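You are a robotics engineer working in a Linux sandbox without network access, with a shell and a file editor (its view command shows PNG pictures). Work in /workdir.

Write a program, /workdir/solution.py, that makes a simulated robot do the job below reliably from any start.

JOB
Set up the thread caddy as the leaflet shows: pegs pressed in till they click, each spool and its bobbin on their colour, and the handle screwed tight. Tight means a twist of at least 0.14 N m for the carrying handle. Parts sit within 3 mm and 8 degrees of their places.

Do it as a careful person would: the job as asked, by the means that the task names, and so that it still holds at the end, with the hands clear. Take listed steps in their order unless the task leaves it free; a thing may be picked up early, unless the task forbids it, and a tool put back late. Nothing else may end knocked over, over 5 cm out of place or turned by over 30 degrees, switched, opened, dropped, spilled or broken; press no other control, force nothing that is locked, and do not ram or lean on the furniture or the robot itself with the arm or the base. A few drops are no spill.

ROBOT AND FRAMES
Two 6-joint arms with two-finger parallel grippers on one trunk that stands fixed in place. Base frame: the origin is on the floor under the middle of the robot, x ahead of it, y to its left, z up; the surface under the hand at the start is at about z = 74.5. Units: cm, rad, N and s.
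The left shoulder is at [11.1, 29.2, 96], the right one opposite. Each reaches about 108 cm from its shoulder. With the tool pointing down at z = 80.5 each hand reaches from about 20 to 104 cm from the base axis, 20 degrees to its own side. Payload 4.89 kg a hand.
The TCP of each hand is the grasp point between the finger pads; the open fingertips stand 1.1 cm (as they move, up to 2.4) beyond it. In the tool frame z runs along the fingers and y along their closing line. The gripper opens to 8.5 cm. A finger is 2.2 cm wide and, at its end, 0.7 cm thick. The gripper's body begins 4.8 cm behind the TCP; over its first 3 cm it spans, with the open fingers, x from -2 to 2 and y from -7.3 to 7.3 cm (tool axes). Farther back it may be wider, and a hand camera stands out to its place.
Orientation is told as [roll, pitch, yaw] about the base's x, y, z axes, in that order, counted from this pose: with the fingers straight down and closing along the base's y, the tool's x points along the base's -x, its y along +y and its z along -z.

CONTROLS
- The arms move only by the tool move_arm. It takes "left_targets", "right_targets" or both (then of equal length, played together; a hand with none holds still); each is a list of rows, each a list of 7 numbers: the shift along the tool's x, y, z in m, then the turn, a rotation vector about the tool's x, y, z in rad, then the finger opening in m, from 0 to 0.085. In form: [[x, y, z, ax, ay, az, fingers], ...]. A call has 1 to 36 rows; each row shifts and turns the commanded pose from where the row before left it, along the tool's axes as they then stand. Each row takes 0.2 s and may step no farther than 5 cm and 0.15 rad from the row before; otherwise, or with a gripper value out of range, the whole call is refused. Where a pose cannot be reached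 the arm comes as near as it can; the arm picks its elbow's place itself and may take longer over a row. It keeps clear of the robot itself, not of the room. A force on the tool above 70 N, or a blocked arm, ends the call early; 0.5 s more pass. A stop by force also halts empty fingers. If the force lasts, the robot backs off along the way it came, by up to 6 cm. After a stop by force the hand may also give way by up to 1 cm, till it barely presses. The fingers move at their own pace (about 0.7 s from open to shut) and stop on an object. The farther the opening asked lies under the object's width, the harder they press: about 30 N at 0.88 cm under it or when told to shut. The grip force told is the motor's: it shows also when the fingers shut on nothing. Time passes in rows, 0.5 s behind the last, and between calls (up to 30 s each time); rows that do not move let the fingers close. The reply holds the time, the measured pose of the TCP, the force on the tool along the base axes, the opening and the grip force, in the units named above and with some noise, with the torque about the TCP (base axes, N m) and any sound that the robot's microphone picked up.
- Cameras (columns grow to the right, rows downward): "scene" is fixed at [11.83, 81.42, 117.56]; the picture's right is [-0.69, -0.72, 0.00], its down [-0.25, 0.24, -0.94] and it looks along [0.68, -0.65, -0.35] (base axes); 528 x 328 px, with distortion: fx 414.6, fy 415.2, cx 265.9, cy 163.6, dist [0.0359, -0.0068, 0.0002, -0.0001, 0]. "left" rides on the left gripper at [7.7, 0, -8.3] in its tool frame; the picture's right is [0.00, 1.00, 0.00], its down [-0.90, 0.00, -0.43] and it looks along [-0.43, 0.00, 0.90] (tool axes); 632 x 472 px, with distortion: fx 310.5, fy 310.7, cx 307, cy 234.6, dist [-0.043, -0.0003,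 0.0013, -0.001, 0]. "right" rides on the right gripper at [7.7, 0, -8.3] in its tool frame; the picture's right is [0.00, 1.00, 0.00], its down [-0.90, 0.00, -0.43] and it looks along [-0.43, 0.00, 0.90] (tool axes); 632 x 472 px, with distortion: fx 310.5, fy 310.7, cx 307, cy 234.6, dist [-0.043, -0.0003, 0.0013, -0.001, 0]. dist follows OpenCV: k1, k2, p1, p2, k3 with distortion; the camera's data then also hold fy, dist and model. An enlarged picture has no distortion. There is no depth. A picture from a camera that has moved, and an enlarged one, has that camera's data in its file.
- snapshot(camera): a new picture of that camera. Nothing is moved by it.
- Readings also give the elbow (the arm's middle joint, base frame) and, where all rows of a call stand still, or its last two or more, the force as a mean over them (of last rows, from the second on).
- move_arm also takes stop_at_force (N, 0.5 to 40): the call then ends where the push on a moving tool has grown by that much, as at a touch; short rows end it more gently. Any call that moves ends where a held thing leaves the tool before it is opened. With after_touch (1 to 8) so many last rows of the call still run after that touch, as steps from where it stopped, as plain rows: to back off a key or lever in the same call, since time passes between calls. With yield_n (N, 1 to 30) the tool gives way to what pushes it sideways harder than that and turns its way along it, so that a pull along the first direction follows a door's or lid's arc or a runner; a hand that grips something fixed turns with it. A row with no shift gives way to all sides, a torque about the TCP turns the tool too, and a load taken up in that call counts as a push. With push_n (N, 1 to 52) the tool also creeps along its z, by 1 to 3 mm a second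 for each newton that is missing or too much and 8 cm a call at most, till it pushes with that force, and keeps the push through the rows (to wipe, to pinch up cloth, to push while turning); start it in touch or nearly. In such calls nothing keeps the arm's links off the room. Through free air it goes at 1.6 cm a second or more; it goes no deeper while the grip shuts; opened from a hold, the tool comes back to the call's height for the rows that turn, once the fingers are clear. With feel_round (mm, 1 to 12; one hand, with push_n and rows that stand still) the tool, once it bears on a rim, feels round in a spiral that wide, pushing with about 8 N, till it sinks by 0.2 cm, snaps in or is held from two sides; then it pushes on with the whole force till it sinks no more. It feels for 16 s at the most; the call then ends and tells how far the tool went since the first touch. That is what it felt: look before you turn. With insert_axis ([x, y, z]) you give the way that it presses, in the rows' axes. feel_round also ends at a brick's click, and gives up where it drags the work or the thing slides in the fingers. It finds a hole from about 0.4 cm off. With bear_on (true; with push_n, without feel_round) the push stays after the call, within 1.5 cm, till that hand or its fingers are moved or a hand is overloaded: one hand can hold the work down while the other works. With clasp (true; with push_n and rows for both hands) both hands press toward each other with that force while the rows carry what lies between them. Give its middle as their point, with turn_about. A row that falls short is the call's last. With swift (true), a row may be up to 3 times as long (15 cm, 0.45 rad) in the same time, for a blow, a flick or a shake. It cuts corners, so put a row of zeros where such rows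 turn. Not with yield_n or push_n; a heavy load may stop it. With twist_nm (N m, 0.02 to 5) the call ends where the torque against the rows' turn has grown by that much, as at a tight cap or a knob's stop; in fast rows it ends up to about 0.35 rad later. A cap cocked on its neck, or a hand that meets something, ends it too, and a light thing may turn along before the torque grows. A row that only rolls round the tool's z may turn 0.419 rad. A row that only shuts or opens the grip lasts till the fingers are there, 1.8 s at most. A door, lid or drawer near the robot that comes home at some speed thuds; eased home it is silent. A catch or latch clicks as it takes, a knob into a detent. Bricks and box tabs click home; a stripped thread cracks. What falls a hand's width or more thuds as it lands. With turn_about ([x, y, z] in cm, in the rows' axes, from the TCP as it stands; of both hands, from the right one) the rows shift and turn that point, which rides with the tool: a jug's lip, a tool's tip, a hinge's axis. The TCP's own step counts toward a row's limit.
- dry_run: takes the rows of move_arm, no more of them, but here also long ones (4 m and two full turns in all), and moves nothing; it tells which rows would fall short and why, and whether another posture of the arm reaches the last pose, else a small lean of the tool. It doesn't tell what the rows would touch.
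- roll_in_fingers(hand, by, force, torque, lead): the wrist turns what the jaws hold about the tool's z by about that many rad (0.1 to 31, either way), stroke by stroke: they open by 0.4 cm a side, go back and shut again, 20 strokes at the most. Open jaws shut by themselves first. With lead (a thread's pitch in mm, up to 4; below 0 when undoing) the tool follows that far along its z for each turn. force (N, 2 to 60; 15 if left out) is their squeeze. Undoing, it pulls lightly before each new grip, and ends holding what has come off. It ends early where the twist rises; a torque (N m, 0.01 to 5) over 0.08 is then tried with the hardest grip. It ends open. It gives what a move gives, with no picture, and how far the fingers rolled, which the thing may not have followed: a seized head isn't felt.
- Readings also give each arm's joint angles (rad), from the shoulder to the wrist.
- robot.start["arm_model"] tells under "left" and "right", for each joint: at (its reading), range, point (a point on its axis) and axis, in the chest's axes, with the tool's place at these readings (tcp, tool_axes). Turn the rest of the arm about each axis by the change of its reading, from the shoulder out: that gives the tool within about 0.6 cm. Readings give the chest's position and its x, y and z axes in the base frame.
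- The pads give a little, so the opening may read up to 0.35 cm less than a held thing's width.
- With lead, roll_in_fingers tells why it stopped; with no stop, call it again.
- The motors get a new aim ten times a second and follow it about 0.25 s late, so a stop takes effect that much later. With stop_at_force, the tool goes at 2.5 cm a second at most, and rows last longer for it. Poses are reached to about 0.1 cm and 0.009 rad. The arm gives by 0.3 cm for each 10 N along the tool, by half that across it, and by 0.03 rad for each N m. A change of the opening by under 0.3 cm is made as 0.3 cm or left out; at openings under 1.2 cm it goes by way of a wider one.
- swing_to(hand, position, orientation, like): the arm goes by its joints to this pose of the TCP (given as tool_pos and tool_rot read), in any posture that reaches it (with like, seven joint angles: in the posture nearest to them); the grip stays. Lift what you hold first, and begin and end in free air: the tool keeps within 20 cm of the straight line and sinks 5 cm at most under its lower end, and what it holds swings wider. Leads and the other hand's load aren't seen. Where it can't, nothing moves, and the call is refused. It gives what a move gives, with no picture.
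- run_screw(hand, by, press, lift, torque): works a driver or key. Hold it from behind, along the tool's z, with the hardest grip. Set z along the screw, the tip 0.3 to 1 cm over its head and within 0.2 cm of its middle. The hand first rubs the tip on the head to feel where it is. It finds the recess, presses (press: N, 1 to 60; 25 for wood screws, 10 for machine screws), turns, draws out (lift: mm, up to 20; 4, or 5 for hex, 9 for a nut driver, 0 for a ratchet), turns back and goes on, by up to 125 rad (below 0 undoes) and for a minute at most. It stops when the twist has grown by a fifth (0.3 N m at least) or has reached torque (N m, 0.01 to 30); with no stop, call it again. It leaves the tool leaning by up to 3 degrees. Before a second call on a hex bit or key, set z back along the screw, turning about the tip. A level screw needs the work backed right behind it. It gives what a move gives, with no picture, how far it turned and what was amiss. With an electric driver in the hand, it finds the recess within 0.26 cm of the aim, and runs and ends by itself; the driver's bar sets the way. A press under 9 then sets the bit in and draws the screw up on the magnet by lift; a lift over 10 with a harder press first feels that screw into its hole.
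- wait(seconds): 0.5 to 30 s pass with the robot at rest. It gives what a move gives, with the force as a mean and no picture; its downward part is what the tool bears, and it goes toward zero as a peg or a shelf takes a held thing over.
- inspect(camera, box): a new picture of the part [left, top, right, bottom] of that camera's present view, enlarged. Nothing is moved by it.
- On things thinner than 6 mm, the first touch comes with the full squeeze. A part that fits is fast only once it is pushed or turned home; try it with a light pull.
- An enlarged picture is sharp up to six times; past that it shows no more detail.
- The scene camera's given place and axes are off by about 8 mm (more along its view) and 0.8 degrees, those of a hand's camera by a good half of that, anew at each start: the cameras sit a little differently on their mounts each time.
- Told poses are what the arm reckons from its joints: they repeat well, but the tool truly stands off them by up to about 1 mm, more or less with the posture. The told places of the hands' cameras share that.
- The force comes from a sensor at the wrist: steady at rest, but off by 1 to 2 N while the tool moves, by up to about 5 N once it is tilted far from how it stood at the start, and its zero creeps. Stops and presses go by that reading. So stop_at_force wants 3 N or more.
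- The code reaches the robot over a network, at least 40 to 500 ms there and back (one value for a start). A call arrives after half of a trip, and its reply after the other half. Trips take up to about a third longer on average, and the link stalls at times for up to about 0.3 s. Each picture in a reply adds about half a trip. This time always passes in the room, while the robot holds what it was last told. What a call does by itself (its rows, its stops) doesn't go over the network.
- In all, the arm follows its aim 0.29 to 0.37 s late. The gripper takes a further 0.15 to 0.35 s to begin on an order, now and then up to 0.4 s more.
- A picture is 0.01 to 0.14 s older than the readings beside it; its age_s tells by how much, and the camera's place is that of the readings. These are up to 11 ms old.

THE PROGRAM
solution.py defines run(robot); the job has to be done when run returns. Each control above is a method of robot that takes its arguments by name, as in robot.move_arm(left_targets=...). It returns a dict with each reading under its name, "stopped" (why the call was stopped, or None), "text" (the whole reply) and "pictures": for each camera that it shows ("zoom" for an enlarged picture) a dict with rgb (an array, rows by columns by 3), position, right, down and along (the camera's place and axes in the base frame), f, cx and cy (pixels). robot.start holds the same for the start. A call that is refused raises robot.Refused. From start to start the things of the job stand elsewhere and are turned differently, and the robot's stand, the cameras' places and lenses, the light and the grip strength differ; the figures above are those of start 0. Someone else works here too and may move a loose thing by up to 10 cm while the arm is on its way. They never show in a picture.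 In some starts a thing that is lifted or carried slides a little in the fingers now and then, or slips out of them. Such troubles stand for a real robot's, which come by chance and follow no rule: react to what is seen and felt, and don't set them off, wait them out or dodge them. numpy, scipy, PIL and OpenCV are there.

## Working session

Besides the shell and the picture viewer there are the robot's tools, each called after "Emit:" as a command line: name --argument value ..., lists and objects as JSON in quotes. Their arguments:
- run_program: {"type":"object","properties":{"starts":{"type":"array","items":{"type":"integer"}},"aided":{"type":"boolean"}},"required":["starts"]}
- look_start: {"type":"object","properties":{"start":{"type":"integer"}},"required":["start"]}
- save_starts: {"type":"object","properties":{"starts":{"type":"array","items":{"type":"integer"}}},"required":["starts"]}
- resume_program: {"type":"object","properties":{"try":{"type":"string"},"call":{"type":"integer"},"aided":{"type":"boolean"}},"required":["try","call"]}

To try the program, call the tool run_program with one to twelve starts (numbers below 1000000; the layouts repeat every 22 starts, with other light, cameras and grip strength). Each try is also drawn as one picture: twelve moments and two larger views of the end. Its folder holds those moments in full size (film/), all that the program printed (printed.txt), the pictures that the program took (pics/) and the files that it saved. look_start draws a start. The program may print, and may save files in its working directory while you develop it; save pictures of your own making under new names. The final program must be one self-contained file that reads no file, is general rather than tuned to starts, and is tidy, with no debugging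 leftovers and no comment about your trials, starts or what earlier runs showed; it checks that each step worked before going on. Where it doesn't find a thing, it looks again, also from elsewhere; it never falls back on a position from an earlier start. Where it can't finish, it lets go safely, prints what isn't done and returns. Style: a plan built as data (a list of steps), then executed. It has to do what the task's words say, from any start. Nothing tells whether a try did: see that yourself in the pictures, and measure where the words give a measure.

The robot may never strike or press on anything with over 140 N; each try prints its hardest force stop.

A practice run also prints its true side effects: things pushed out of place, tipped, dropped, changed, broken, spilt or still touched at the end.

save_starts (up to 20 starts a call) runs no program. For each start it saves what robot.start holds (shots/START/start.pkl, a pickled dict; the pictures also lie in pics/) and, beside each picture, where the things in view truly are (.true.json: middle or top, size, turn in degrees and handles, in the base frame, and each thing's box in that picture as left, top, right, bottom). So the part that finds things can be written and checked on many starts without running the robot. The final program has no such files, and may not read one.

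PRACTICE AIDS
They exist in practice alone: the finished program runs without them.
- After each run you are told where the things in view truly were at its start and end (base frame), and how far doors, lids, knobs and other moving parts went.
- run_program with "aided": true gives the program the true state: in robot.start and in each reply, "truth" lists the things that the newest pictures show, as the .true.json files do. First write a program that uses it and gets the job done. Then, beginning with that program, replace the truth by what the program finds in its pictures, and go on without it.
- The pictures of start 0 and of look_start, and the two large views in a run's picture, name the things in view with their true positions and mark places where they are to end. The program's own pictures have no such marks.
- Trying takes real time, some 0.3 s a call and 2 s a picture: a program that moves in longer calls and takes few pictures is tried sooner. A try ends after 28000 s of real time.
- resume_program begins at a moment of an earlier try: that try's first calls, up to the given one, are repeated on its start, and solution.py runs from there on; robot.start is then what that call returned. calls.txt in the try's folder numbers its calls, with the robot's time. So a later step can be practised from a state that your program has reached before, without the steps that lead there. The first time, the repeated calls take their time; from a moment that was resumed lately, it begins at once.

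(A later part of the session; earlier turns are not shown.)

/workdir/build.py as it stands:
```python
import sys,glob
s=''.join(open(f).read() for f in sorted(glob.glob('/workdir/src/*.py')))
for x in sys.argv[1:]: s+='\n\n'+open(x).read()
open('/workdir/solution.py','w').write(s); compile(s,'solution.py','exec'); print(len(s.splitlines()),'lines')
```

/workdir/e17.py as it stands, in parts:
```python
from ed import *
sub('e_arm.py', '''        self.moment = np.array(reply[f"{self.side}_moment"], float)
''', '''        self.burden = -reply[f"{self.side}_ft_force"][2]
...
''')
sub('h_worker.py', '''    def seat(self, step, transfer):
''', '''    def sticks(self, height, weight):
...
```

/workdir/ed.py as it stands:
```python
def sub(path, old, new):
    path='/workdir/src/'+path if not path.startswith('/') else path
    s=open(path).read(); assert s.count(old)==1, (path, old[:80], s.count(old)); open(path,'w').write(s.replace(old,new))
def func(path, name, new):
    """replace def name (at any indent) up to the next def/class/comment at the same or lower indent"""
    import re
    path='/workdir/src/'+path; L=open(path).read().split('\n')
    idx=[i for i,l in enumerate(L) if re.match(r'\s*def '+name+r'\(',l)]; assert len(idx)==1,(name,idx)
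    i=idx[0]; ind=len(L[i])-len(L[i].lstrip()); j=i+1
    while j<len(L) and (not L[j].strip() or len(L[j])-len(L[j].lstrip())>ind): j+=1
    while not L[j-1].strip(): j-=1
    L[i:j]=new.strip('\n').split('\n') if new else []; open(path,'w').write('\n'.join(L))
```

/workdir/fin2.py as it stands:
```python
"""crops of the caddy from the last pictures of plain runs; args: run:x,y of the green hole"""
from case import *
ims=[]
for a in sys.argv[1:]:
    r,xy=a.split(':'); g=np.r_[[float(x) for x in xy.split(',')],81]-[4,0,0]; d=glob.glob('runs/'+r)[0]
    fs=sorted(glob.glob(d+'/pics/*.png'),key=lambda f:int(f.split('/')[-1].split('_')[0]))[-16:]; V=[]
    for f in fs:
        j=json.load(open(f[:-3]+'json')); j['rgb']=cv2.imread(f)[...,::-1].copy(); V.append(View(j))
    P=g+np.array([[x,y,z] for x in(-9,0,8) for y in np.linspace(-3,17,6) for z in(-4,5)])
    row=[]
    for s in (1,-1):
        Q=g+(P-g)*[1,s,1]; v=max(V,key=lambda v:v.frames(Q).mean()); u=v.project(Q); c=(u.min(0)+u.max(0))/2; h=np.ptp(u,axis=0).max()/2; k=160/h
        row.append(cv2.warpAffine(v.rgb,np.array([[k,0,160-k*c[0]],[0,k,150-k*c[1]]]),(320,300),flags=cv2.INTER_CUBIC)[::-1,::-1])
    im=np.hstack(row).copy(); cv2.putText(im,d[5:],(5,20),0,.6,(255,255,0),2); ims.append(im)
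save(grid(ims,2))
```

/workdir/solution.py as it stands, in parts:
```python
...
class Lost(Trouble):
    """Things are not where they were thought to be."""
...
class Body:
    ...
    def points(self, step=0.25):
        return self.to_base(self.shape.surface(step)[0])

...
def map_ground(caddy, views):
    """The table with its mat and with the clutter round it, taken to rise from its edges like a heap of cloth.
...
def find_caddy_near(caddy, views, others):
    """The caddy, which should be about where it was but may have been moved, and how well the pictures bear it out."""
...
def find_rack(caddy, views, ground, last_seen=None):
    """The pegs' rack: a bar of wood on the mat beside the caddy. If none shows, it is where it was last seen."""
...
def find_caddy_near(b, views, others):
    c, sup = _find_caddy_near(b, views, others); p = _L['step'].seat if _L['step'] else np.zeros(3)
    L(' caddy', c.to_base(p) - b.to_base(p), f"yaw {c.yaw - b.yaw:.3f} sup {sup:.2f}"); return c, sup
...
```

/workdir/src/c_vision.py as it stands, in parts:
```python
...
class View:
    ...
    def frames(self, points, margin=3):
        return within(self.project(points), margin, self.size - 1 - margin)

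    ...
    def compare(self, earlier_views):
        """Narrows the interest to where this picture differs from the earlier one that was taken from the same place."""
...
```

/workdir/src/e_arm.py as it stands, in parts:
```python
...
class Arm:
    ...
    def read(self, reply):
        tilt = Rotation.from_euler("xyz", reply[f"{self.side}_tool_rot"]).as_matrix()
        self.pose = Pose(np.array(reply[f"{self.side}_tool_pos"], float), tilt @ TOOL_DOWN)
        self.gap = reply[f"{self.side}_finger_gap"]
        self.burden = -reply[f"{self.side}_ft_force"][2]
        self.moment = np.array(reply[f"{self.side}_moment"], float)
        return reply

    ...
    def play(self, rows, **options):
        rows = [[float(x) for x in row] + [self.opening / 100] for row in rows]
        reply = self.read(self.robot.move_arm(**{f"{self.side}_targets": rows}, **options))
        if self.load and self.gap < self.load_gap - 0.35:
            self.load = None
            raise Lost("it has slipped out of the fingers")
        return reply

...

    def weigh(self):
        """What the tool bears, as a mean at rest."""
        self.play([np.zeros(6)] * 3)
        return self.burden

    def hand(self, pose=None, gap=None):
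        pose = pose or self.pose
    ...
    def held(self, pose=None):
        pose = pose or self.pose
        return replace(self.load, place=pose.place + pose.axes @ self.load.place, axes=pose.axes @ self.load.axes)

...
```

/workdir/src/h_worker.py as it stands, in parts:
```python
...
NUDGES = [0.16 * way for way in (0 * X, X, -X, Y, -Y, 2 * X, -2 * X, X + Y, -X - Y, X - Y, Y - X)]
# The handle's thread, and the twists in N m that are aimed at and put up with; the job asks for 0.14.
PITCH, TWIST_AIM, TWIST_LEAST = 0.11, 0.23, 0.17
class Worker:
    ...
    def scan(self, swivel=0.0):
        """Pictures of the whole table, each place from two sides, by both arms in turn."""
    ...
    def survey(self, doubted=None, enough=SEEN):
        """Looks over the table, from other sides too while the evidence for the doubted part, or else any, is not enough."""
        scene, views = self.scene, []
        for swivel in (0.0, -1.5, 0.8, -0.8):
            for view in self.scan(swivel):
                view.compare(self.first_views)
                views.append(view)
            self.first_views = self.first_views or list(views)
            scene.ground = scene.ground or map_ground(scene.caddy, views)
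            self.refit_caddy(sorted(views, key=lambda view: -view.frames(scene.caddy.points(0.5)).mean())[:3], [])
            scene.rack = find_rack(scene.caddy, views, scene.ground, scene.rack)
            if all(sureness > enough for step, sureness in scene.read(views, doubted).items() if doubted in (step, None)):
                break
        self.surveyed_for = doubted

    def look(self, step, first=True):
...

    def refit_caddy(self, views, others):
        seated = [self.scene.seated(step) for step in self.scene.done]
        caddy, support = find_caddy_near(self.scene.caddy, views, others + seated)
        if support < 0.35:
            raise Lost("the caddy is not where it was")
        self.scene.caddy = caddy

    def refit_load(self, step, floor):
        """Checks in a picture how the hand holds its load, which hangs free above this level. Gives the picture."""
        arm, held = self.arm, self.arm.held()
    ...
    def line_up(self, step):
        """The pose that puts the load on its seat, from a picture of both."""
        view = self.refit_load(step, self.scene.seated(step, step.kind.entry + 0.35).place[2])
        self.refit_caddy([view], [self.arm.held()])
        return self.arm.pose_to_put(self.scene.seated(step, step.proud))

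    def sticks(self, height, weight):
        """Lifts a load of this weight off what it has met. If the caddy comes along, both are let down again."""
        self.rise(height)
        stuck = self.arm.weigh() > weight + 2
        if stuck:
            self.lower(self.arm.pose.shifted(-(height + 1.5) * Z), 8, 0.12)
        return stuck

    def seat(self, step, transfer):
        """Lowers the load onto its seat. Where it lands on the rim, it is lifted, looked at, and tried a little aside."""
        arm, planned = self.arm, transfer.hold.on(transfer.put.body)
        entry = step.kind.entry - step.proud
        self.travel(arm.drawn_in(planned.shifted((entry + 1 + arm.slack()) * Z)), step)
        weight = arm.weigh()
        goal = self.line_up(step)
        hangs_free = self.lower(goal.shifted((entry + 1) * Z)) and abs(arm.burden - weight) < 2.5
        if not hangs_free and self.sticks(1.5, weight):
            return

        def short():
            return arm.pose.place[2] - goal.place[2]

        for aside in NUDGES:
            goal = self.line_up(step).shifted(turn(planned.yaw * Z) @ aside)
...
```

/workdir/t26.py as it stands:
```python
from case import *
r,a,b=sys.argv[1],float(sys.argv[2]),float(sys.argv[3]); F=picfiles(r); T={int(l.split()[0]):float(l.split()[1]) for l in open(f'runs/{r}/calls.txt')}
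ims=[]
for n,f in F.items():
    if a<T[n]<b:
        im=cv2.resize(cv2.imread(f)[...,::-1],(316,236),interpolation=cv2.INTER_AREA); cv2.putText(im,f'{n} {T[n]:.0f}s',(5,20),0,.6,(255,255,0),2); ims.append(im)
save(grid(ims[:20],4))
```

```bash
cd /workdir && export OMP_NUM_THREADS=1 OPENBLAS_NUM_THREADS=1 && cat > e18.py <<'E'
from ed import *
sub('e_arm.py', '''    def weigh(self):
        """What the tool bears, as a mean at rest."""
        self.play([np.zeros(6)] * 3)
        return self.burden

''', '')
sub('h_worker.py', "stuck = self.arm.weigh() > weight + 2\n", "stuck = self.arm.burden > weight + FELT\n")
sub('h_worker.py', '''        weight = arm.weigh()
        goal = self.line_up(step)
''', '''        weight, goal = arm.burden, self.line_up(step)
''')
sub('h_worker.py', "abs(arm.burden - weight) < 2.5", "abs(arm.burden - weight) < FELT")
sub('h_worker.py', '''# The handle's thread,''', '''# A change of force in N that stands out from the sensor's drift, and is less than it takes to tip the caddy.
FELT = 2.7
# The handle's thread,''')
sub('h_worker.py', '''        scene, views = self.scene, []
        for swivel in (0.0, -1.5, 0.8, -0.8):
            for view in self.scan(swivel):
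                view.compare(self.first_views)
                views.append(view)
            self.first_views = self.first_views or list(views)
            scene.ground = scene.ground or map_ground(scene.caddy, views)
            self.refit_caddy(sorted(views, key=lambda view: -view.frames(scene.caddy.points(0.5)).mean())[:3], [])
            scene.rack = find_rack(scene.caddy, views, scene.ground, scene.rack)
            if all(sureness > enough for step, sureness in scene.read(views, doubted).items() if doubted in (step, None)):
                break
        self.surveyed_for = doubted
''', '''        scene, views, placed = self.scene, [], False
        for swivel in (0.0, -1.5, 0.8, -0.8):
            fresh = self.scan(swivel)
            for view in fresh:
                view.compare(self.first_views)
            views += fresh
            self.first_views = self.first_views or fresh
            scene.ground = scene.ground or map_ground(scene.caddy, views)
            fullest = sorted(fresh, key=lambda view: -view.frames(scene.caddy.points(0.5)).mean())[:3]
            placed = placed or self.refit_caddy(fullest, [])
            if not placed:
                continue
            scene.rack = find_rack(scene.caddy, views, scene.ground, scene.rack)
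            if all(sureness > enough for step, sureness in scene.read(views, doubted).items() if doubted in (step, None)):
                break
        if not placed:
            raise Lost("the caddy is not to be seen on the mat")
        self.surveyed_for = doubted
''')
sub('h_worker.py', '''    def refit_caddy(self, views, others):
        seated = [self.scene.seated(step) for step in self.scene.done]
        caddy, support = find_caddy_near(self.scene.caddy, views, others + seated)
        if support < 0.35:
            raise Lost("the caddy is not where it was")
        self.scene.caddy = caddy
''', '''    def refit_caddy(self, views, others):
        """Fixes the caddy's place anew. Tells whether it shows in these views."""
        seated = [self.scene.seated(step) for step in self.scene.done]
        caddy, support = find_caddy_near(self.scene.caddy, views, others + seated)
        if support < 0.35:
            return False
        self.scene.caddy = caddy
        return True
''')
sub('h_worker.py', '''        self.refit_caddy([view], [self.arm.held()])
''', '''        if not self.refit_caddy([view], [self.arm.held()]):
            raise Lost("the caddy is not where it was")
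''')
E
python e18.py && python build.py && grep -n "refit_caddy\|FELT\|weigh\b" solution.py && awk 'length>125' solution.py | wc -l && python -c "import solution" && rm -rf src_bak6 && cp -r src src_bak6 && diff -r src src_bak5 | grep -c '^[<>]'; grep -n "def compare" -A22 src/c_vision.py
```

```text
2205 lines
1681:FELT = 2.7
1830:            placed = placed or self.refit_caddy(fullest, [])
1878:    def refit_caddy(self, views, others):
1988:        if not self.refit_caddy([view], [self.arm.held()]):
1995:        stuck = self.arm.burden > weight + FELT
2006:        hangs_free = self.lower(goal.shifted((entry + 1) * Z)) and abs(arm.burden - weight) < FELT
0
47
129:    def compare(self, earlier_views):
130-        """Narrows the interest to where this picture differs from the earlier one that was taken from the same place."""
131-        corners = self.size * np.array([[0.2, 0.2], [0.8, 0.2], [0.8, 0.8], [0.2, 0.8]])
132-        marks = self.on_level(corners, MAT_Z + 1)
133-        for earlier in earlier_views:
134-            if np.linalg.norm(earlier.eye - self.eye) < 1 and np.abs(earlier.project(marks) - corners).max() < 40:
135-                warp = cv2.getPerspectiveTransform(earlier.project(marks).astype(np.float32), corners.astype(np.float32))
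136-                old = cv2.warpPerspective(earlier.smoothed(1), warp, self.size.tolist(), self.smoothed(1).copy(),
137-                                          borderMode=cv2.BORDER_TRANSPARENT)
138-                old, new = np.log(old + 20), np.log(self.smoothed(1) + 20)
139-                old += np.median((new - old)[::4, ::4], (0, 1))
140-                changed = np.maximum(new - cv2.dilate(old, square(3)), cv2.erode(old, square(3)) - new).max(2) > 0.2
141-                self.of_interest = cv2.dilate(cv2.erode(changed.astype(np.uint8), square(3)), square(13)) > 0
142-
143-    def focus(self, point, radius):
144-        """Narrows the interest to what shows within a radius of a point."""
145-        centre = np.rint(self.project(point)).astype(int).tolist()
146-        blank = np.zeros(self.rgb.shape[:2], np.uint8)
147-        self.of_interest = cv2.circle(blank, centre, int(radius / self.pixel_size(point)), 1, -1) > 0
148-
149-
150-@dataclass
151-class Edges:
```

```bash
cd /workdir && export OMP_NUM_THREADS=1 OPENBLAS_NUM_THREADS=1 && python fin2.py '036*102':84.8,-12.7 '036*103':87,-2.2 '036*104':74,11.6 '036*106':68.5,-7.5 '036*107':82.8,10.5 '036*111':84.1,8.7
```

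```text
(no output)
```

View /workdir/v/s.png

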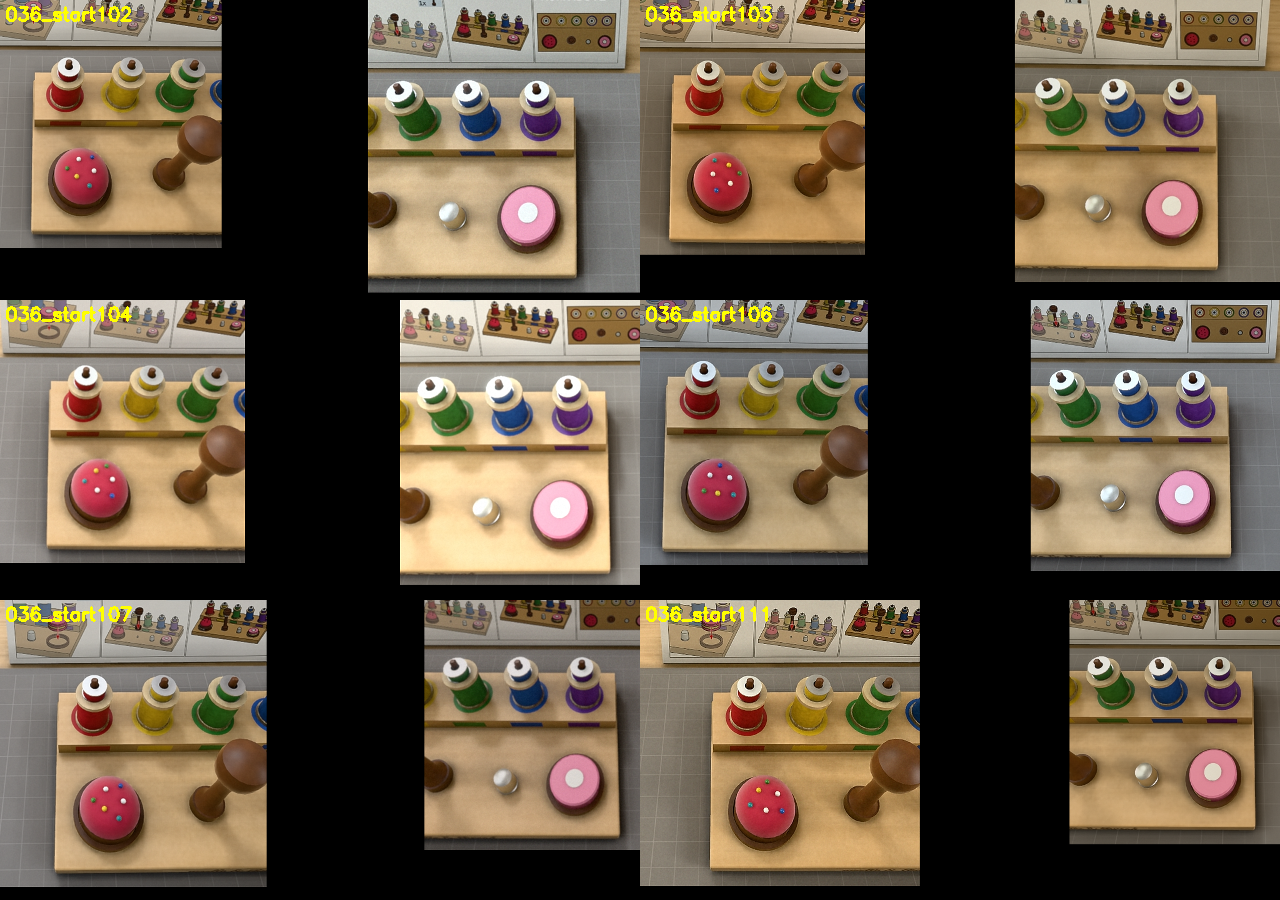

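Emit:
run_program --starts '[110,112,114,115,127,130,131]'

```text
start 110: the program ran to its end; ended at 1290 s after 551 calls; force stops 0; side effects: none; picture: runs/040_start110/film.png
truly, at the start (base frame, cm): red spool middle [65.6, 53.8, 77.4], turned -105.0 degrees; red bobbin middle [59.4, -19.9, 75.1], turned -117.0 degrees; yellow spool middle [60.0, 54.2, 77.4], turned 124.0 degrees; yellow bobbin middle [62.2, -12.4, 75.8], turned 118.0 degrees; green spool middle [71.4, 51.2, 77.4], turned 126.0 degrees; green bobbin middle [81.9, -25.2, 75.8], turned -22.0 degrees; blue spool middle [75.4, 31.3, 77.4], turned -14.0 degrees; blue bobbin middle [66.3, -24.1, 75.8], turned -115.0 degrees; purple spool middle [68.2, 31.7, 77.4], turned 20.0 degrees; purple bobbin middle [75.6, -11.8, 75.8], turned 33.0 degrees; pincushion middle [87.6, 50.8, 77.2], turned 143.0 degrees; thimble middle [89.6, -7.6, 76.4], turned -127.0 degrees; tape measure middle [87.4, -15.2, 76.3], turned 137.0 degrees; spool peg middle [62.6, 20.5, 79.4], turned -85.0 degrees; spool peg middle [63.0, 16.0, 79.4], turned -85.0 degrees; spool peg middle [63.3, 11.5, 79.4], turned -85.0 degrees
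truly, at the end (base frame, cm): red spool middle [81.6, 24.8, 81.2], turned -153.0 degrees; red bobbin middle [81.6, 24.7, 84.0], turned -122.0 degrees; yellow spool middle [82.1, 19.0, 81.2], turned 71.0 degrees; yellow bobbin middle [82.0, 19.0, 84.0], turned 102.0 degrees; green spool middle [82.5, 13.1, 81.2], turned 71.0 degrees; green bobbin middle [82.5, 13.2, 84.0], turned -33.0 degrees; blue spool middle [83.0, 7.3, 81.2], turned -64.0 degrees; blue bobbin middle [83.0, 7.3, 84.0], turned -122.0 degrees; purple spool middle [83.4, 1.6, 81.2], turned -17.0 degrees; purple bobbin middle [83.4, 1.6, 84.0], turned -2.0 degrees; pincushion middle [73.4, 23.0, 79.2], turned 128.0 degrees; thimble middle [74.6, 7.9, 78.4], turned -112.0 degrees; tape measure middle [75.1, 1.5, 78.3], turned 167.0 degrees; spool peg middle [81.7, 24.7, 81.5], turned -11.0 degrees; spool peg middle [82.1, 18.9, 81.5], turned -41.0 degrees; spool peg middle [82.5, 13.2, 81.5], turned -41.0 degrees
The handle is tight: it bore 0.24 N m.
The caddy is set up.

start 112: the program ran to its end; ended at 1310 s after 624 calls; force stops 0; side effects: none; picture: runs/040_start112/film.png
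truly, at the start (base frame, cm): red spool middle [44.3, 28.1, 77.4], turned -172.0 degrees; red bobbin middle [62.7, -27.4, 75.8], turned 100.0 degrees; yellow spool middle [47.7, 43.0, 77.4], turned -144.0 degrees; yellow bobbin middle [49.3, -32.5, 75.8], turned 1.0 degrees; green spool middle [62.3, 44.7, 77.4], turned 3.0 degrees; green bobbin middle [55.8, -36.8, 75.8], turned 105.0 degrees; blue spool middle [46.2, 6.5, 77.4], turned 150.0 degrees; blue bobbin middle [62.8, -36.8, 75.8], turned 129.0 degrees; purple spool middle [49.9, 30.9, 77.4], turned -129.0 degrees; purple bobbin middle [57.1, -14.3, 75.8], turned 4.0 degrees; pincushion middle [72.3, 26.7, 77.2], turned 48.0 degrees; thimble middle [73.3, -17.2, 76.4], turned 48.0 degrees; tape measure middle [72.8, -32.0, 76.3], turned -14.0 degrees; spool peg middle [49.8, 11.8, 79.4], turned -87.0 degrees; spool peg middle [50.0, 7.3, 79.4], turned -87.0 degrees; spool peg middle [50.2, 2.9, 79.4], turned -87.0 degrees
truly, at the end (base frame, cm): red spool middle [68.9, 15.3, 81.2], turned -127.0 degrees; yellow spool middle [69.1, 9.6, 81.2], turned 170.0 degrees; yellow bobbin middle [69.1, 9.5, 84.0], turned 31.0 degrees; green spool middle [69.4, 3.8, 81.2], turned -41.0 degrees; green bobbin middle [69.5, 3.8, 84.0], turned 136.0 degrees; blue spool middle [69.7, -2.0, 81.2], turned 161.0 degrees; blue bobbin middle [69.8, -2.1, 84.0], turned 131.0 degrees; purple spool middle [70.1, -7.9, 81.2], turned -174.0 degrees; purple bobbin middle [70.0, -7.8, 84.0], turned 64.0 degrees; pincushion middle [60.6, 13.9, 79.2], turned 32.0 degrees; thimble middle [61.4, -1.2, 78.4], turned 3.0 degrees; tape measure middle [61.7, -7.6, 78.3], turned 98.0 degrees; spool peg middle [68.9, 15.3, 81.5],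 turned -148.0 degrees; spool peg middle [69.2, 9.5, 81.5], turned -73.0 degrees; spool peg middle [69.5, 3.8, 81.5], turned -132.0 degrees; spool peg middle [69.8, -2.0, 81.5], turned -133.0 degrees
The tape measure: it has slipped out of the fingers.
The handle: it has slipped out of the fingers.
The handle is tight: it bore 0.24 N m.
The caddy is set up.

start 114: the program ran to its end; ended at 1111 s after 544 calls; force stops 0; side effects: none; picture: runs/040_start114/film.png
truly, at the start (base frame, cm): red spool middle [46.7, 29.8, 77.4], turned -174.0 degrees; red bobbin middle [56.5, 0.4, 75.8], turned 26.0 degrees; yellow spool middle [50.0, 40.4, 77.4], turned -89.0 degrees; yellow bobbin middle [53.6, -17.0, 75.6], turned -24.0 degrees; green spool middle [46.4, 23.0, 77.4], turned -148.0 degrees; green bobbin middle [60.7, -26.2, 75.8], turned -12.0 degrees; blue spool middle [58.8, 36.7, 77.4], turned -9.0 degrees; blue bobbin middle [65.0, -18.9, 75.8], turned -3.0 degrees; purple spool middle [53.7, 54.0, 77.4], turned -156.0 degrees; purple bobbin middle [76.1, 20.7, 75.8], turned -156.0 degrees; pincushion middle [67.2, 55.8, 77.2], turned 42.0 degrees; thimble middle [68.0, -1.5, 76.4], turned -56.0 degrees; tape measure middle [77.9, -8.8, 76.3], turned 70.0 degrees; spool peg middle [49.8, 24.3, 79.4], turned -77.0 degrees; spool peg middle [50.8, 19.9, 79.4], turned -77.0 degrees; spool peg middle [51.8, 15.5, 79.4], turned -77.0 degrees
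truly, at the end (base frame, cm): red spool middle [68.0, 31.1, 81.2], turned -130.0 degrees; red bobbin middle [68.0, 31.1, 84.0], turned 101.0 degrees; yellow spool middle [69.2, 25.4, 81.2], turned -135.0 degrees; yellow bobbin middle [69.2, 25.4, 84.0], turned -25.0 degrees; green spool middle [70.5, 19.7, 81.2], turned 171.0 degrees; green bobbin middle [70.5, 19.7, 84.0], turned 65.0 degrees; blue spool middle [71.8, 14.2, 81.2], turned -55.0 degrees; blue bobbin middle [71.8, 14.2, 84.0], turned 49.0 degrees; purple spool middle [73.1, 8.4, 81.2], turned 160.0 degrees; purple bobbin middle [73.1, 8.5, 84.0], turned 175.0 degrees; pincushion middle [60.1, 28.2, 79.2], turned 72.0 degrees; thimble middle [63.4, 13.4, 78.4], turned -87.0 degrees; tape measure middle [64.9, 7.2, 78.3], turned 100.0 degrees; spool peg middle [68.0, 31.1, 81.6], turned -121.0 degrees; spool peg middle [69.3, 25.4, 81.5], turned -32.0 degrees; spool peg middle [70.6, 19.8, 81.5], turned -32.0 degrees
The handle is tight: it bore 0.23 N m.
The caddy is set up.

start 115: the program ran to its end; ended at 1163 s after 534 calls; force stops 0; side effects: none; picture: runs/040_start115/film.png
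truly, at the start (base frame, cm): red spool middle [55.0, 21.6, 77.4], turned 167.0 degrees; red bobbin middle [42.6, -34.0, 75.8], turned -92.0 degrees; yellow spool middle [59.2, 39.6, 76.7], turned 78.0 degrees; yellow bobbin middle [44.2, -15.6, 75.8], turned -164.0 degrees; green spool middle [55.7, 12.2, 77.4], turned -132.0 degrees; green bobbin middle [51.3, -37.2, 75.8], turned 88.0 degrees; blue spool middle [62.1, 10.0, 77.4], turned -68.0 degrees; blue bobbin middle [37.8, -42.4, 75.8], turned 110.0 degrees; purple spool middle [66.4, 23.1, 77.4], turned -82.0 degrees; purple bobbin middle [63.6, -29.6, 75.8], turned 179.0 degrees; pincushion middle [78.0, 19.4, 77.2], turned 63.0 degrees; thimble middle [67.8, -32.5, 76.4], turned -122.0 degrees; tape measure middle [59.9, -47.3, 76.3], turned -75.0 degrees; spool peg middle [52.4, 2.5, 79.4], turned -104.0 degrees; spool peg middle [51.3, -1.9, 79.4], turned -104.0 degrees; spool peg middle [50.3, -6.3, 79.4], turned -104.0 degrees
truly, at the end (base frame, cm): red spool middle [71.8, 0.4, 81.2], turned 122.0 degrees; red bobbin middle [71.8, 0.4, 84.0], turned -106.0 degrees; yellow spool middle [70.4, -5.3, 81.2], turned 54.0 degrees; yellow bobbin middle [70.4, -5.3, 84.0], turned 171.0 degrees; green spool middle [69.0, -10.9, 81.2], turned -171.0 degrees; green bobbin middle [69.0, -10.9, 84.0], turned 119.0 degrees; blue spool middle [67.6, -16.5, 81.2], turned -114.0 degrees; blue bobbin middle [67.5, -16.6, 84.0], turned 129.0 degrees; purple spool middle [66.2, -22.1, 81.2], turned -126.0 degrees; purple bobbin middle [66.3, -22.2, 84.0], turned -113.0 degrees; pincushion middle [63.4, 1.3, 79.2], turned 48.0 degrees; thimble middle [59.8, -13.4, 78.4], turned -92.0 degrees; tape measure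 middle [58.3, -19.5, 78.3], turned -45.0 degrees; spool peg middle [71.8, 0.4, 81.6], turned -165.0 degrees; spool peg middle [70.4, -5.3, 81.6], turned -134.0 degrees; spool peg middle [69.0, -10.9, 81.5], turned -119.0 degrees
The handle is tight: it bore 0.23 N m.
The caddy is set up.

start 127: the program ran to its end; ended at 1277 s after 586 calls; force stops 0; side effects: none; picture: runs/040_start127/film.png
truly, at the start (base frame, cm): red spool middle [61.2, 29.0, 77.4], turned 39.0 degrees; red bobbin middle [63.9, -1.7, 75.8], turned 8.0 degrees; yellow spool middle [54.7, 37.7, 77.4], turned 111.0 degrees; yellow bobbin middle [85.7, -31.5, 75.8], turned -65.0 degrees; green spool middle [58.8, 21.9, 77.4], turned -157.0 degrees; green bobbin middle [64.4, -14.8, 75.1], turned -89.0 degrees; blue spool middle [70.9, 29.8, 77.4], turned 162.0 degrees; blue bobbin middle [71.2, -0.5, 75.8], turned -138.0 degrees; purple spool middle [70.2, 49.4, 77.4], turned 11.0 degrees; purple bobbin middle [90.7, -13.9, 75.8], turned -134.0 degrees; pincushion middle [80.7, 30.0, 77.2], turned -156.0 degrees; thimble middle [94.9, -4.7, 76.4], turned -76.0 degrees; tape measure middle [98.5, -19.3, 76.3], turned 50.0 degrees; spool peg middle [64.0, 14.5, 79.4], turned -77.0 degrees; spool peg middle [65.1, 10.1, 79.4], turned -77.0 degrees; spool peg middle [66.1, 5.7, 79.4], turned -77.0 degrees
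truly, at the end (base frame, cm): red spool middle [82.1, 21.4, 81.2], turned -9.0 degrees; red bobbin middle [82.0, 21.4, 84.0], turned -8.0 degrees; yellow spool middle [83.5, 15.8, 81.2], turned 66.0 degrees; yellow bobbin middle [83.5, 15.8, 84.0], turned -94.0 degrees; green spool middle [84.9, 10.1, 81.2], turned 158.0 degrees; green bobbin middle [84.8, 10.1, 84.0], turned -120.0 degrees; blue spool middle [86.2, 4.5, 81.2], turned 118.0 degrees; blue bobbin middle [86.1, 4.4, 84.0], turned -168.0 degrees; purple spool middle [87.5, -1.2, 81.2], turned -34.0 degrees; purple bobbin middle [87.4, -1.2, 84.0], turned -120.0 degrees; pincushion middle [74.2, 18.4, 79.2], turned -81.0 degrees; thimble middle [77.7, 3.8, 78.4], turned -46.0 degrees; tape measure middle [79.2, -2.6, 78.3], turned 65.0 degrees; spool peg middle [82.1, 21.4, 81.5], turned -3.0 degrees; spool peg middle [83.5, 15.8, 81.5], turned -32.0 degrees; spool peg middle [84.8, 10.1, 81.5], turned -32.0 degrees
The green spool: it has been moved.
The handle is tight: it bore 0.27 N m.
The caddy is set up.

start 130: the program ran to its end; ended at 1314 s after 554 calls; force stops 0; side effects: none; picture: runs/040_start130/film.png
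truly, at the start (base frame, cm): red spool middle [60.8, 29.1, 77.4], turned 70.0 degrees; red bobbin middle [65.4, -28.6, 75.8], turned -155.0 degrees; yellow spool middle [46.3, 52.0, 76.0], turned -3.0 degrees; yellow bobbin middle [60.5, -28.8, 75.8], turned 136.0 degrees; green spool middle [61.3, 44.5, 77.4], turned 135.0 degrees; green bobbin middle [70.2, -29.0, 75.8], turned 2.0 degrees; blue spool middle [51.5, 23.8, 77.4], turned -68.0 degrees; blue bobbin middle [55.9, -6.8, 75.8], turned -47.0 degrees; purple spool middle [62.7, 54.9, 76.7], turned -97.0 degrees; purple bobbin middle [73.7, -11.8, 75.8], turned 63.0 degrees; pincushion middle [70.2, 35.3, 77.2], turned -178.0 degrees; thimble middle [82.2, -15.7, 76.4], turned -120.0 degrees; tape measure middle [81.6, -23.6, 76.3], turned 128.0 degrees; spool peg middle [54.5, 14.4, 79.4], turned -86.0 degrees; spool peg middle [54.8, 9.9, 79.4], turned -86.0 degrees; spool peg middle [55.1, 5.4, 79.4], turned -86.0 degrees
truly, at the end (base frame, cm): red spool middle [73.6, 18.3, 81.2], turned 25.0 degrees; red bobbin middle [73.6, 18.2, 84.0], turned -124.0 degrees; yellow spool middle [74.0, 12.5, 81.2], turned -109.0 degrees; yellow bobbin middle [74.0, 12.4, 84.0], turned 166.0 degrees; green spool middle [74.4, 6.7, 81.2], turned 90.0 degrees; green bobbin middle [74.3, 6.7, 84.0], turned 17.0 degrees; blue spool middle [74.8, 0.9, 81.2], turned -108.0 degrees; blue bobbin middle [74.7, 0.9, 84.0], turned 13.0 degrees; purple spool middle [75.1, -4.9, 81.2], turned -143.0 degrees; purple bobbin middle [75.0, -4.7, 84.0], turned 133.0 degrees; pincushion middle [65.3, 16.6, 79.2], turned 167.0 degrees; thimble middle [66.3, 1.6, 78.4], turned -105.0 degrees; tape measure middle [66.7, -4.8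, 78.3], turned 159.0 degrees; spool peg middle [73.6, 18.3, 81.5], turned -11.0 degrees; spool peg middle [74.0, 12.5, 81.5], turned -41.0 degrees; spool peg middle [74.4, 6.7, 81.5], turned -42.0 degrees
The handle is tight: it bore 0.23 N m.
The caddy is set up.

start 131: the program ran to its end; ended at 4014 s after 1578 calls; force stops 0; side effects: none; picture: runs/040_start131/film.png
truly, at the start (base frame, cm): red spool middle [42.4, 58.5, 77.4], turned 38.0 degrees; red bobbin middle [48.5, -4.7, 75.8], turned -145.0 degrees; yellow spool middle [42.3, 49.5, 77.4], turned -46.0 degrees; yellow bobbin middle [45.3, 7.6, 75.5], turned -87.0 degrees; green spool middle [52.9, 49.3, 77.4], turned 154.0 degrees; green bobbin middle [72.1, -16.4, 75.8], turned -31.0 degrees; blue spool middle [51.8, 59.6, 77.4], turned 45.0 degrees; blue bobbin middle [51.7, -18.9, 75.8], turned 112.0 degrees; purple spool middle [56.0, 55.0, 77.4], turned 9.0 degrees; purple bobbin middle [63.0, 0.5, 75.8], turned -53.0 degrees; pincushion middle [68.1, 55.7, 77.2], turned -56.0 degrees; thimble middle [73.5, -1.8, 76.4], turned -68.0 degrees; tape measure middle [74.3, -7.4, 76.3], turned -121.0 degrees; spool peg middle [48.3, 25.3, 79.4], turned -80.0 degrees; spool peg middle [49.1, 20.8, 79.4], turned -80.0 degrees; spool peg middle [49.8, 16.4, 79.4], turned -80.0 degrees
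truly, at the end (base frame, cm): red spool middle [66.9, 31.3, 81.2], turned -14.0 degrees; red bobbin middle [66.9, 31.3, 84.0], turned -57.0 degrees; yellow spool middle [67.9, 25.6, 81.2], turned -107.0 degrees; yellow bobbin middle [67.8, 25.7, 84.0], turned -102.0 degrees; green spool middle [68.8, 20.0, 81.2], turned 111.0 degrees; green bobbin middle [68.8, 19.9, 84.0], turned -45.0 degrees; blue spool middle [69.9, 14.2, 81.2], turned -92.0 degrees; blue bobbin middle [69.8, 14.2, 84.0], turned -171.0 degrees; purple spool middle [70.8, 8.4, 81.2], turned -124.0 degrees; purple bobbin middle [70.8, 8.4, 84.0], turned 3.0 degrees; pincushion middle [58.8, 28.8, 79.2], turned -70.0 degrees; thimble middle [61.4, 13.9, 78.4], turned -8.0 degrees; tape measure middle [62.5, 7.6, 78.3], turned -152.0 degrees; spool peg middle [66.9, 31.3, 81.6], turned 8.0 degrees; spool peg middle [67.9, 25.6, 81.5], turned 25.0 degrees; spool peg middle [68.8, 19.9, 81.5], turned -36.0 degrees
The peg of the red hole: it does not go onto its seat.
The peg of the yellow hole: it does not go onto its seat.
The yellow spool: it is not where it was.
The yellow spool: it is not where it was.
The yellow spool: it is not where it was.
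The yellow spool: it is not where it was.
The yellow spool: it is not where it was.
The purple spool: it is not to be seen.
The purple spool: it has been moved.
The yellow bobbin: it is not where it was.
The handle is tight: it bore 0.23 N m.
The caddy is set up.
```

```bash
cd /workdir; export OMP_NUM_THREADS=1 OPENBLAS_NUM_THREADS=1; python t26.py 040_start131 90 200; python - <<'E'
import cv2
im=cv2.imread('/workdir/runs/040_start131/film.png'); cv2.imwrite('/workdir/v/f.png',im[:600])
E
```

```text
(no output)
```

View /workdir/v/s.png

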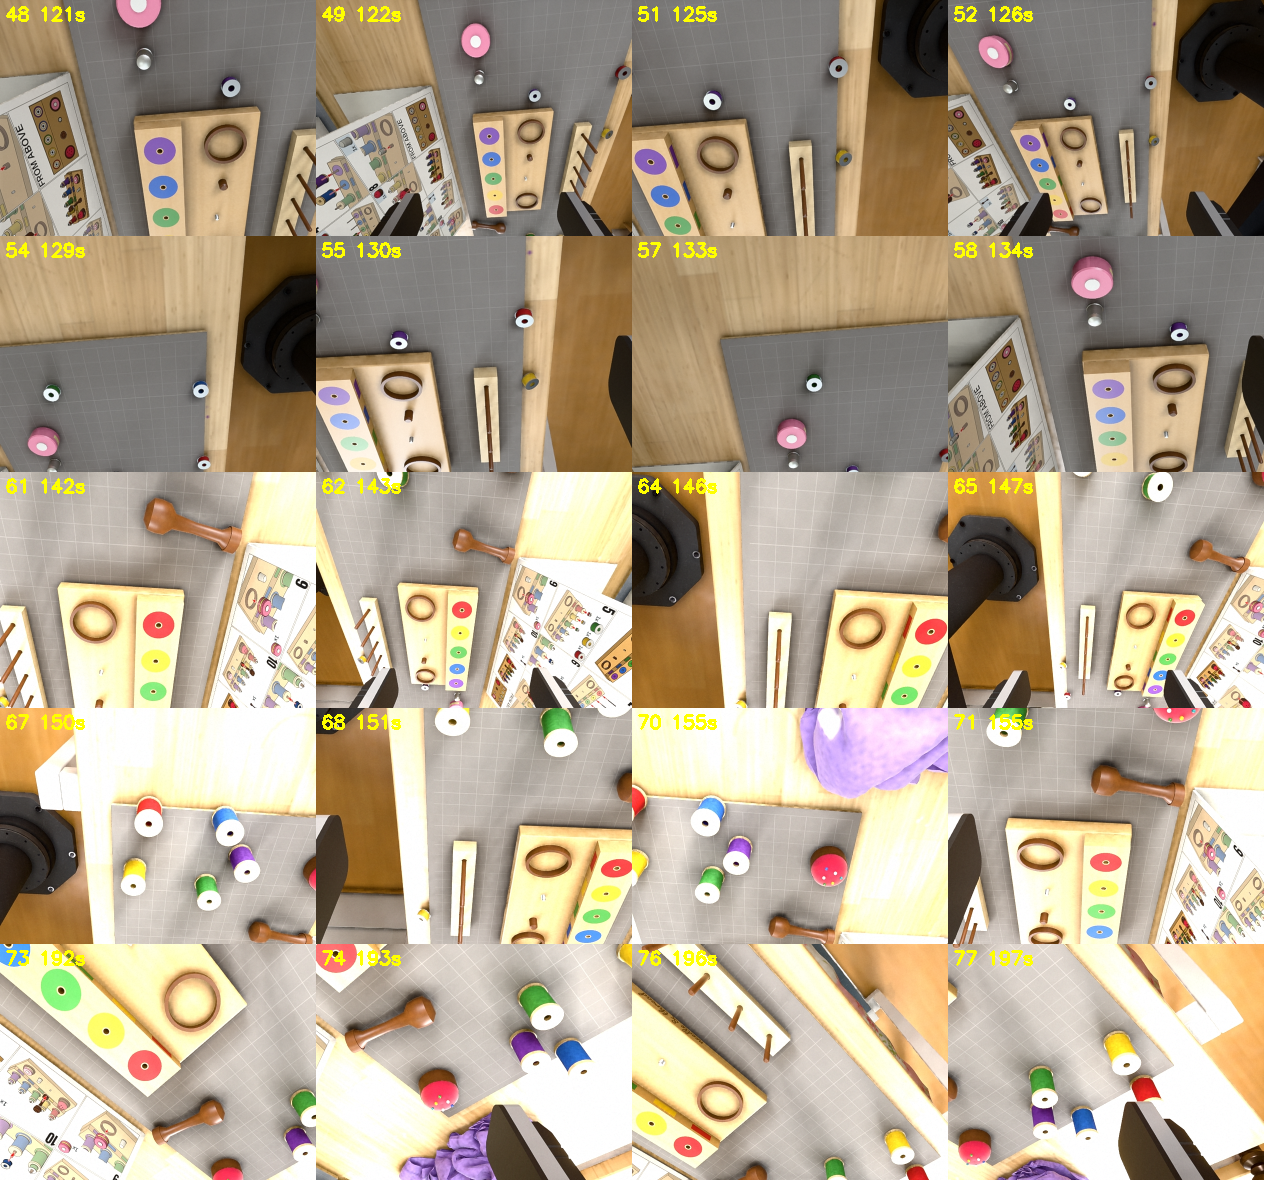

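View /workdir/v/f.png

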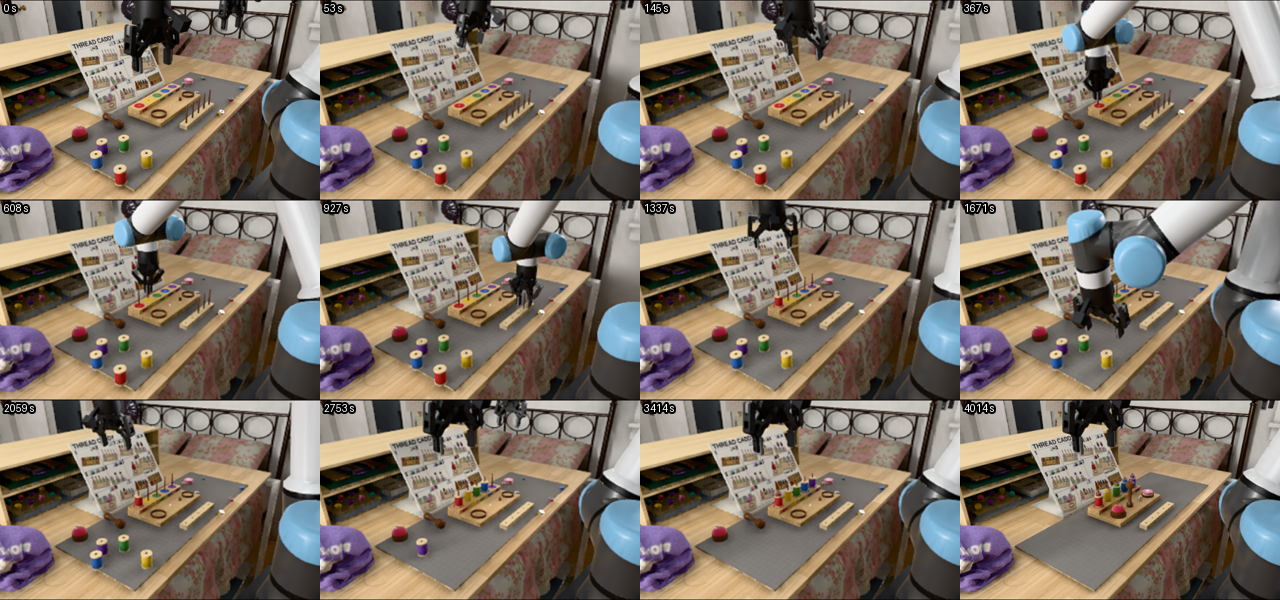

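```bash
cd /workdir && export OMP_NUM_THREADS=1 OPENBLAS_NUM_THREADS=1; sed -n 1,128p src/c_vision.py | grep -v "^$" | sed -n '1,30p;72,118p' | cut -c1-160; grep -n "def paint_match" -A24 src/*.py | cut -d- -f3- ; grep -n "def evidence" -A12 src/*.py | cut -d- -f3-; grep -n "^SURE\|SEEN.*=" src/d_parts.py | head -3; grep -n "^SPOOL" -A6 src/b_parts.py; grep snapshot runs/040_start131/calls.txt | tr '\n' ';'
```

```text
# ---------------------------------------------------------------- pictures
# The hue, saturation and value of each paint, in a picture where the mat is an even grey.
GREY = 120.0
PAINTS = {"red": ((-3, 13), (0.5, 1), (30, 400)), "yellow": ((45, 62), (0.5, 1), (40, 400)),
          "green": ((85, 155), (0.33, 1), (30, 400)), "blue": ((203, 232), (0.36, 1), (35, 400)),
          "purple": ((255, 295), (0.33, 1), (35, 400)), "cushion": ((-18, -6), (0.5, 1), (50, 400)),
          "pink": ((-38, -10), (0.2, 0.48), (75, 400)), "brown": ((12, 30), (0.38, 1), (25, 130)),
          "varnish": ((12, 39), (0.38, 1), (25, 130)), "wood": ((31, 52), (0.17, 0.62), (105, 400)),
          "metal": ((-180, 180), (0, 0.14), (0, 400)), "grey": ((-180, 180), (0, 0.05), (50, 180)),
          "shine": ((-180, 180), (0, 0.06), (172, 400)), "sheen": ((-180, 180), (0, 0.16), (172, 400)),
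          "printed": ((-38, 62), (0.2, 0.85), (30, 400)), "no button": ((-180, 180), (0.26, 1), (0, 400)),
          "glossy": ((3, 32), (0.22, 1), (25, 150))}
def ramp(values, low, high):
    return np.clip((values - low) / (high - low), 0, 1)
def square(size):
    return np.ones((size, size), np.uint8)
def guess_white(rgb):
    """The gains that make a picture's large grey areas neutral and of a set brightness."""
    pixels = rgb[::4, ::4].reshape(-1, 3).astype(float)
    top = pixels.max(1)
    grey = pixels[(top > 60) & (top < 185) & (np.ptp(pixels, axis=1) < 0.27 * top)]
    return np.median(grey, 0) / GREY if len(grey) > 200 else np.ones(3)
def sample(image, pixels):
    """The image's values at these pixels, which may have any leading shape."""
    flat = pixels.reshape(-1, 2).astype(np.float32)
    width = 512
    padded = np.zeros((-(-len(flat) // width) * width or width, 2), np.float32)
    padded[:len(flat)] = flat
    values = cv2.remap(image, padded.reshape(-1, width, 2), None, cv2.INTER_LINEAR, borderMode=cv2.BORDER_REPLICATE)
    return values.reshape((-1,) + image.shape[2:])[:len(flat)].reshape(pixels.shape[:-1] + image.shape[2:])
        return self._smoothed(2 ** (round(2 * np.log2(max(sigma, 0.5))) / 2))
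    @functools.lru_cache(maxsize=10)
    def _smoothed(self, sigma):
        return cv2.GaussianBlur(self.rgb * (1 / self.white).astype(np.float32), (0, 0), sigma)
    def tints(self):
        """Each pixel's hue, saturation and value. What is burnt out is restored as for white, pale wood or pink."""
        channels = cv2.split(self.smoothed(1))
        burnt = [channel > 248 / gain for channel, gain in zip(channels, self.white)]
        top = functools.reduce(np.maximum, channels)
        red, green, blue = (np.where(mask, top, channel) for mask, channel in zip(burnt, channels))
        red = np.maximum(red, burnt[0] * np.maximum(1.5 * green - 0.5 * blue, 2.5 * blue - 1.5 * green))
        return cv2.split(cv2.cvtColor(cv2.merge([red, green, blue]), cv2.COLOR_RGB2HSV))
    def likeness(self, paint):
        """How much each pixel looks like the paint, from 0 to 1."""
        hue, saturation, value = self.tints()
        hues, saturations, values = PAINTS[paint]
        hue[hue > sum(hues) / 2 + 180] -= 360
        shares = [ramp(channel, low - soft, low) * ramp(channel, high + soft, high) for channel, (low, high), soft
                  in ((hue, hues, 6), (saturation, saturations, 0.12), (value, values, 20))]
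        return shares[0] * shares[1] * shares[2]
    def grain(self, sigma):
        """At each pixel, the doubled direction across any edge, as a vector that is long where the edge is clear."""
        return self._grain(max(1, round(sigma)))
    @functools.lru_cache(maxsize=8)
    def _grain(self, sigma):
        dx, dy = (cv2.Sobel(self.smoothed(sigma), -1, *order, scale=sigma / 8) for order in ((1, 0), (0, 1)))
        xx, yy, xy = ((a * b) @ np.ones(3, np.float32) for a, b in ((dx, dx), (dy, dy), (dx, dy)))
        return cv2.GaussianBlur(np.dstack([xx - yy, 2 * xy]) / (xx + yy + 7.0 ** 2)[..., None], (0, 0), sigma)
src/c_vision.py:243:def paint_match(body, views, others, shifts=np.zeros((1, 3))):
    """For each of the body's paints and each shift, how well the pictures agree.

    A thread has to show; of the other paints, a mere sliver doesn't count.
    """
    shares = {body.colour: [(np.full(len(shifts), 0.08), 0.5)]} if body.colour else {}
    for view in views:
        for paint, points, area in seen_paints(body, view, others, 0.25 if body.shape.size < 9 else 0.4):
            found = sample(view.likeness(paint), view.project(points + shifts[:, None])).mean(1)
            shares.setdefault(paint, []).append((found, area))
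    areas = {paint: sum(area for _, area in seen) for paint, seen in shares.items()}
    means = [sum(found * area for found, area in seen) / areas[paint] for paint, seen in shares.items()
             if paint == body.colour or areas[paint] > 0.04 * sum(areas.values())]
    return np.array(means or [np.zeros(len(shifts))])


def edge_match(view, points, directions, shifts, blur):
    """For each shift and model edge point, how well an edge of the picture runs along it there."""
    u, v = unit(view.project(points + 0.01 * directions) - view.project(points)).T
    grain = sample(view.grain(blur / view.pixel_size(points.mean(0))), view.project(points + shifts[:, None]))
    return grain[..., 0] * (v * v - u * u) - grain[..., 1] * 2 * u * v


def slide(body, views, others, shifts, blur=0.1):
    """Tries the body at each shift. Gives it where its edges and paints agree best with the pictures, and how well."""
src/d_parts.py:37:def evidence(body, views, others):
    """How well the pictures bear a body out where it is, give or take their small errors, from 0 to 1."""
    counts = [len(seen_edges(body, view, others, 0.2)[0]) for view in views]
    supports = [fit(body, [view], others, [0.05] * 3 + [1e-4] * 3, (0.12, 0.05))[1] for view in views]
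    paints = paint_match(body, views, others)
    return float(np.sqrt(np.dot(counts, supports) / max(sum(counts), 1) * paints.prod() ** (1 / len(paints))))


def clashes(body, others):
    """Whether a part would lie largely inside one of the others."""
    core = body.core(0.15)
    return any(other.shape.contains(other.to_local(core)).mean() > 0.25 for other in others)

10:SURE, SEEN, GONE = 0.66, 0.5, 0.32
21:SPOOL = reel(0.39, 1.595, 0.4, 1.475, 4.4, "wood")
22-BOBBIN = reel(0.395, 1.045, 0.12, 0.965, 1.2, "metal")
23-PINCUSHION = Shape(Lathe([(0, 0, "glossy", False), (2.49, 0, "brown", True), (2.49, 2.2, "cushion", True),
24-                          (2.4, 2.25, "cushion", False), (2.25, 2.9, "cushion", False), (1.75, 3.5, "cushion", False),
25-                          (0.95, 3.9, "cushion", False), (0, 4.0, "cushion", False)]))
26-THIMBLE = Shape(turned("metal", (0.72, 0, 1), (0.97, 0, 0), (0.97, 0.25, 1), (0.89, 0.25, 1), (0.86, 1.6, 0),
27-                       (0.77, 2.12, 1), (0, 2.3, 0), (0, 2.0, 0), (0.65, 1.9, 0)))
5 13.9 s snapshot;7 17.6 s snapshot;9 21.3 s snapshot;11 25.5 s snapshot;15 38.4 s snapshot;17 42.1 s snapshot;19 45.9 s snapshot;21 49.3 s snapshot;
```

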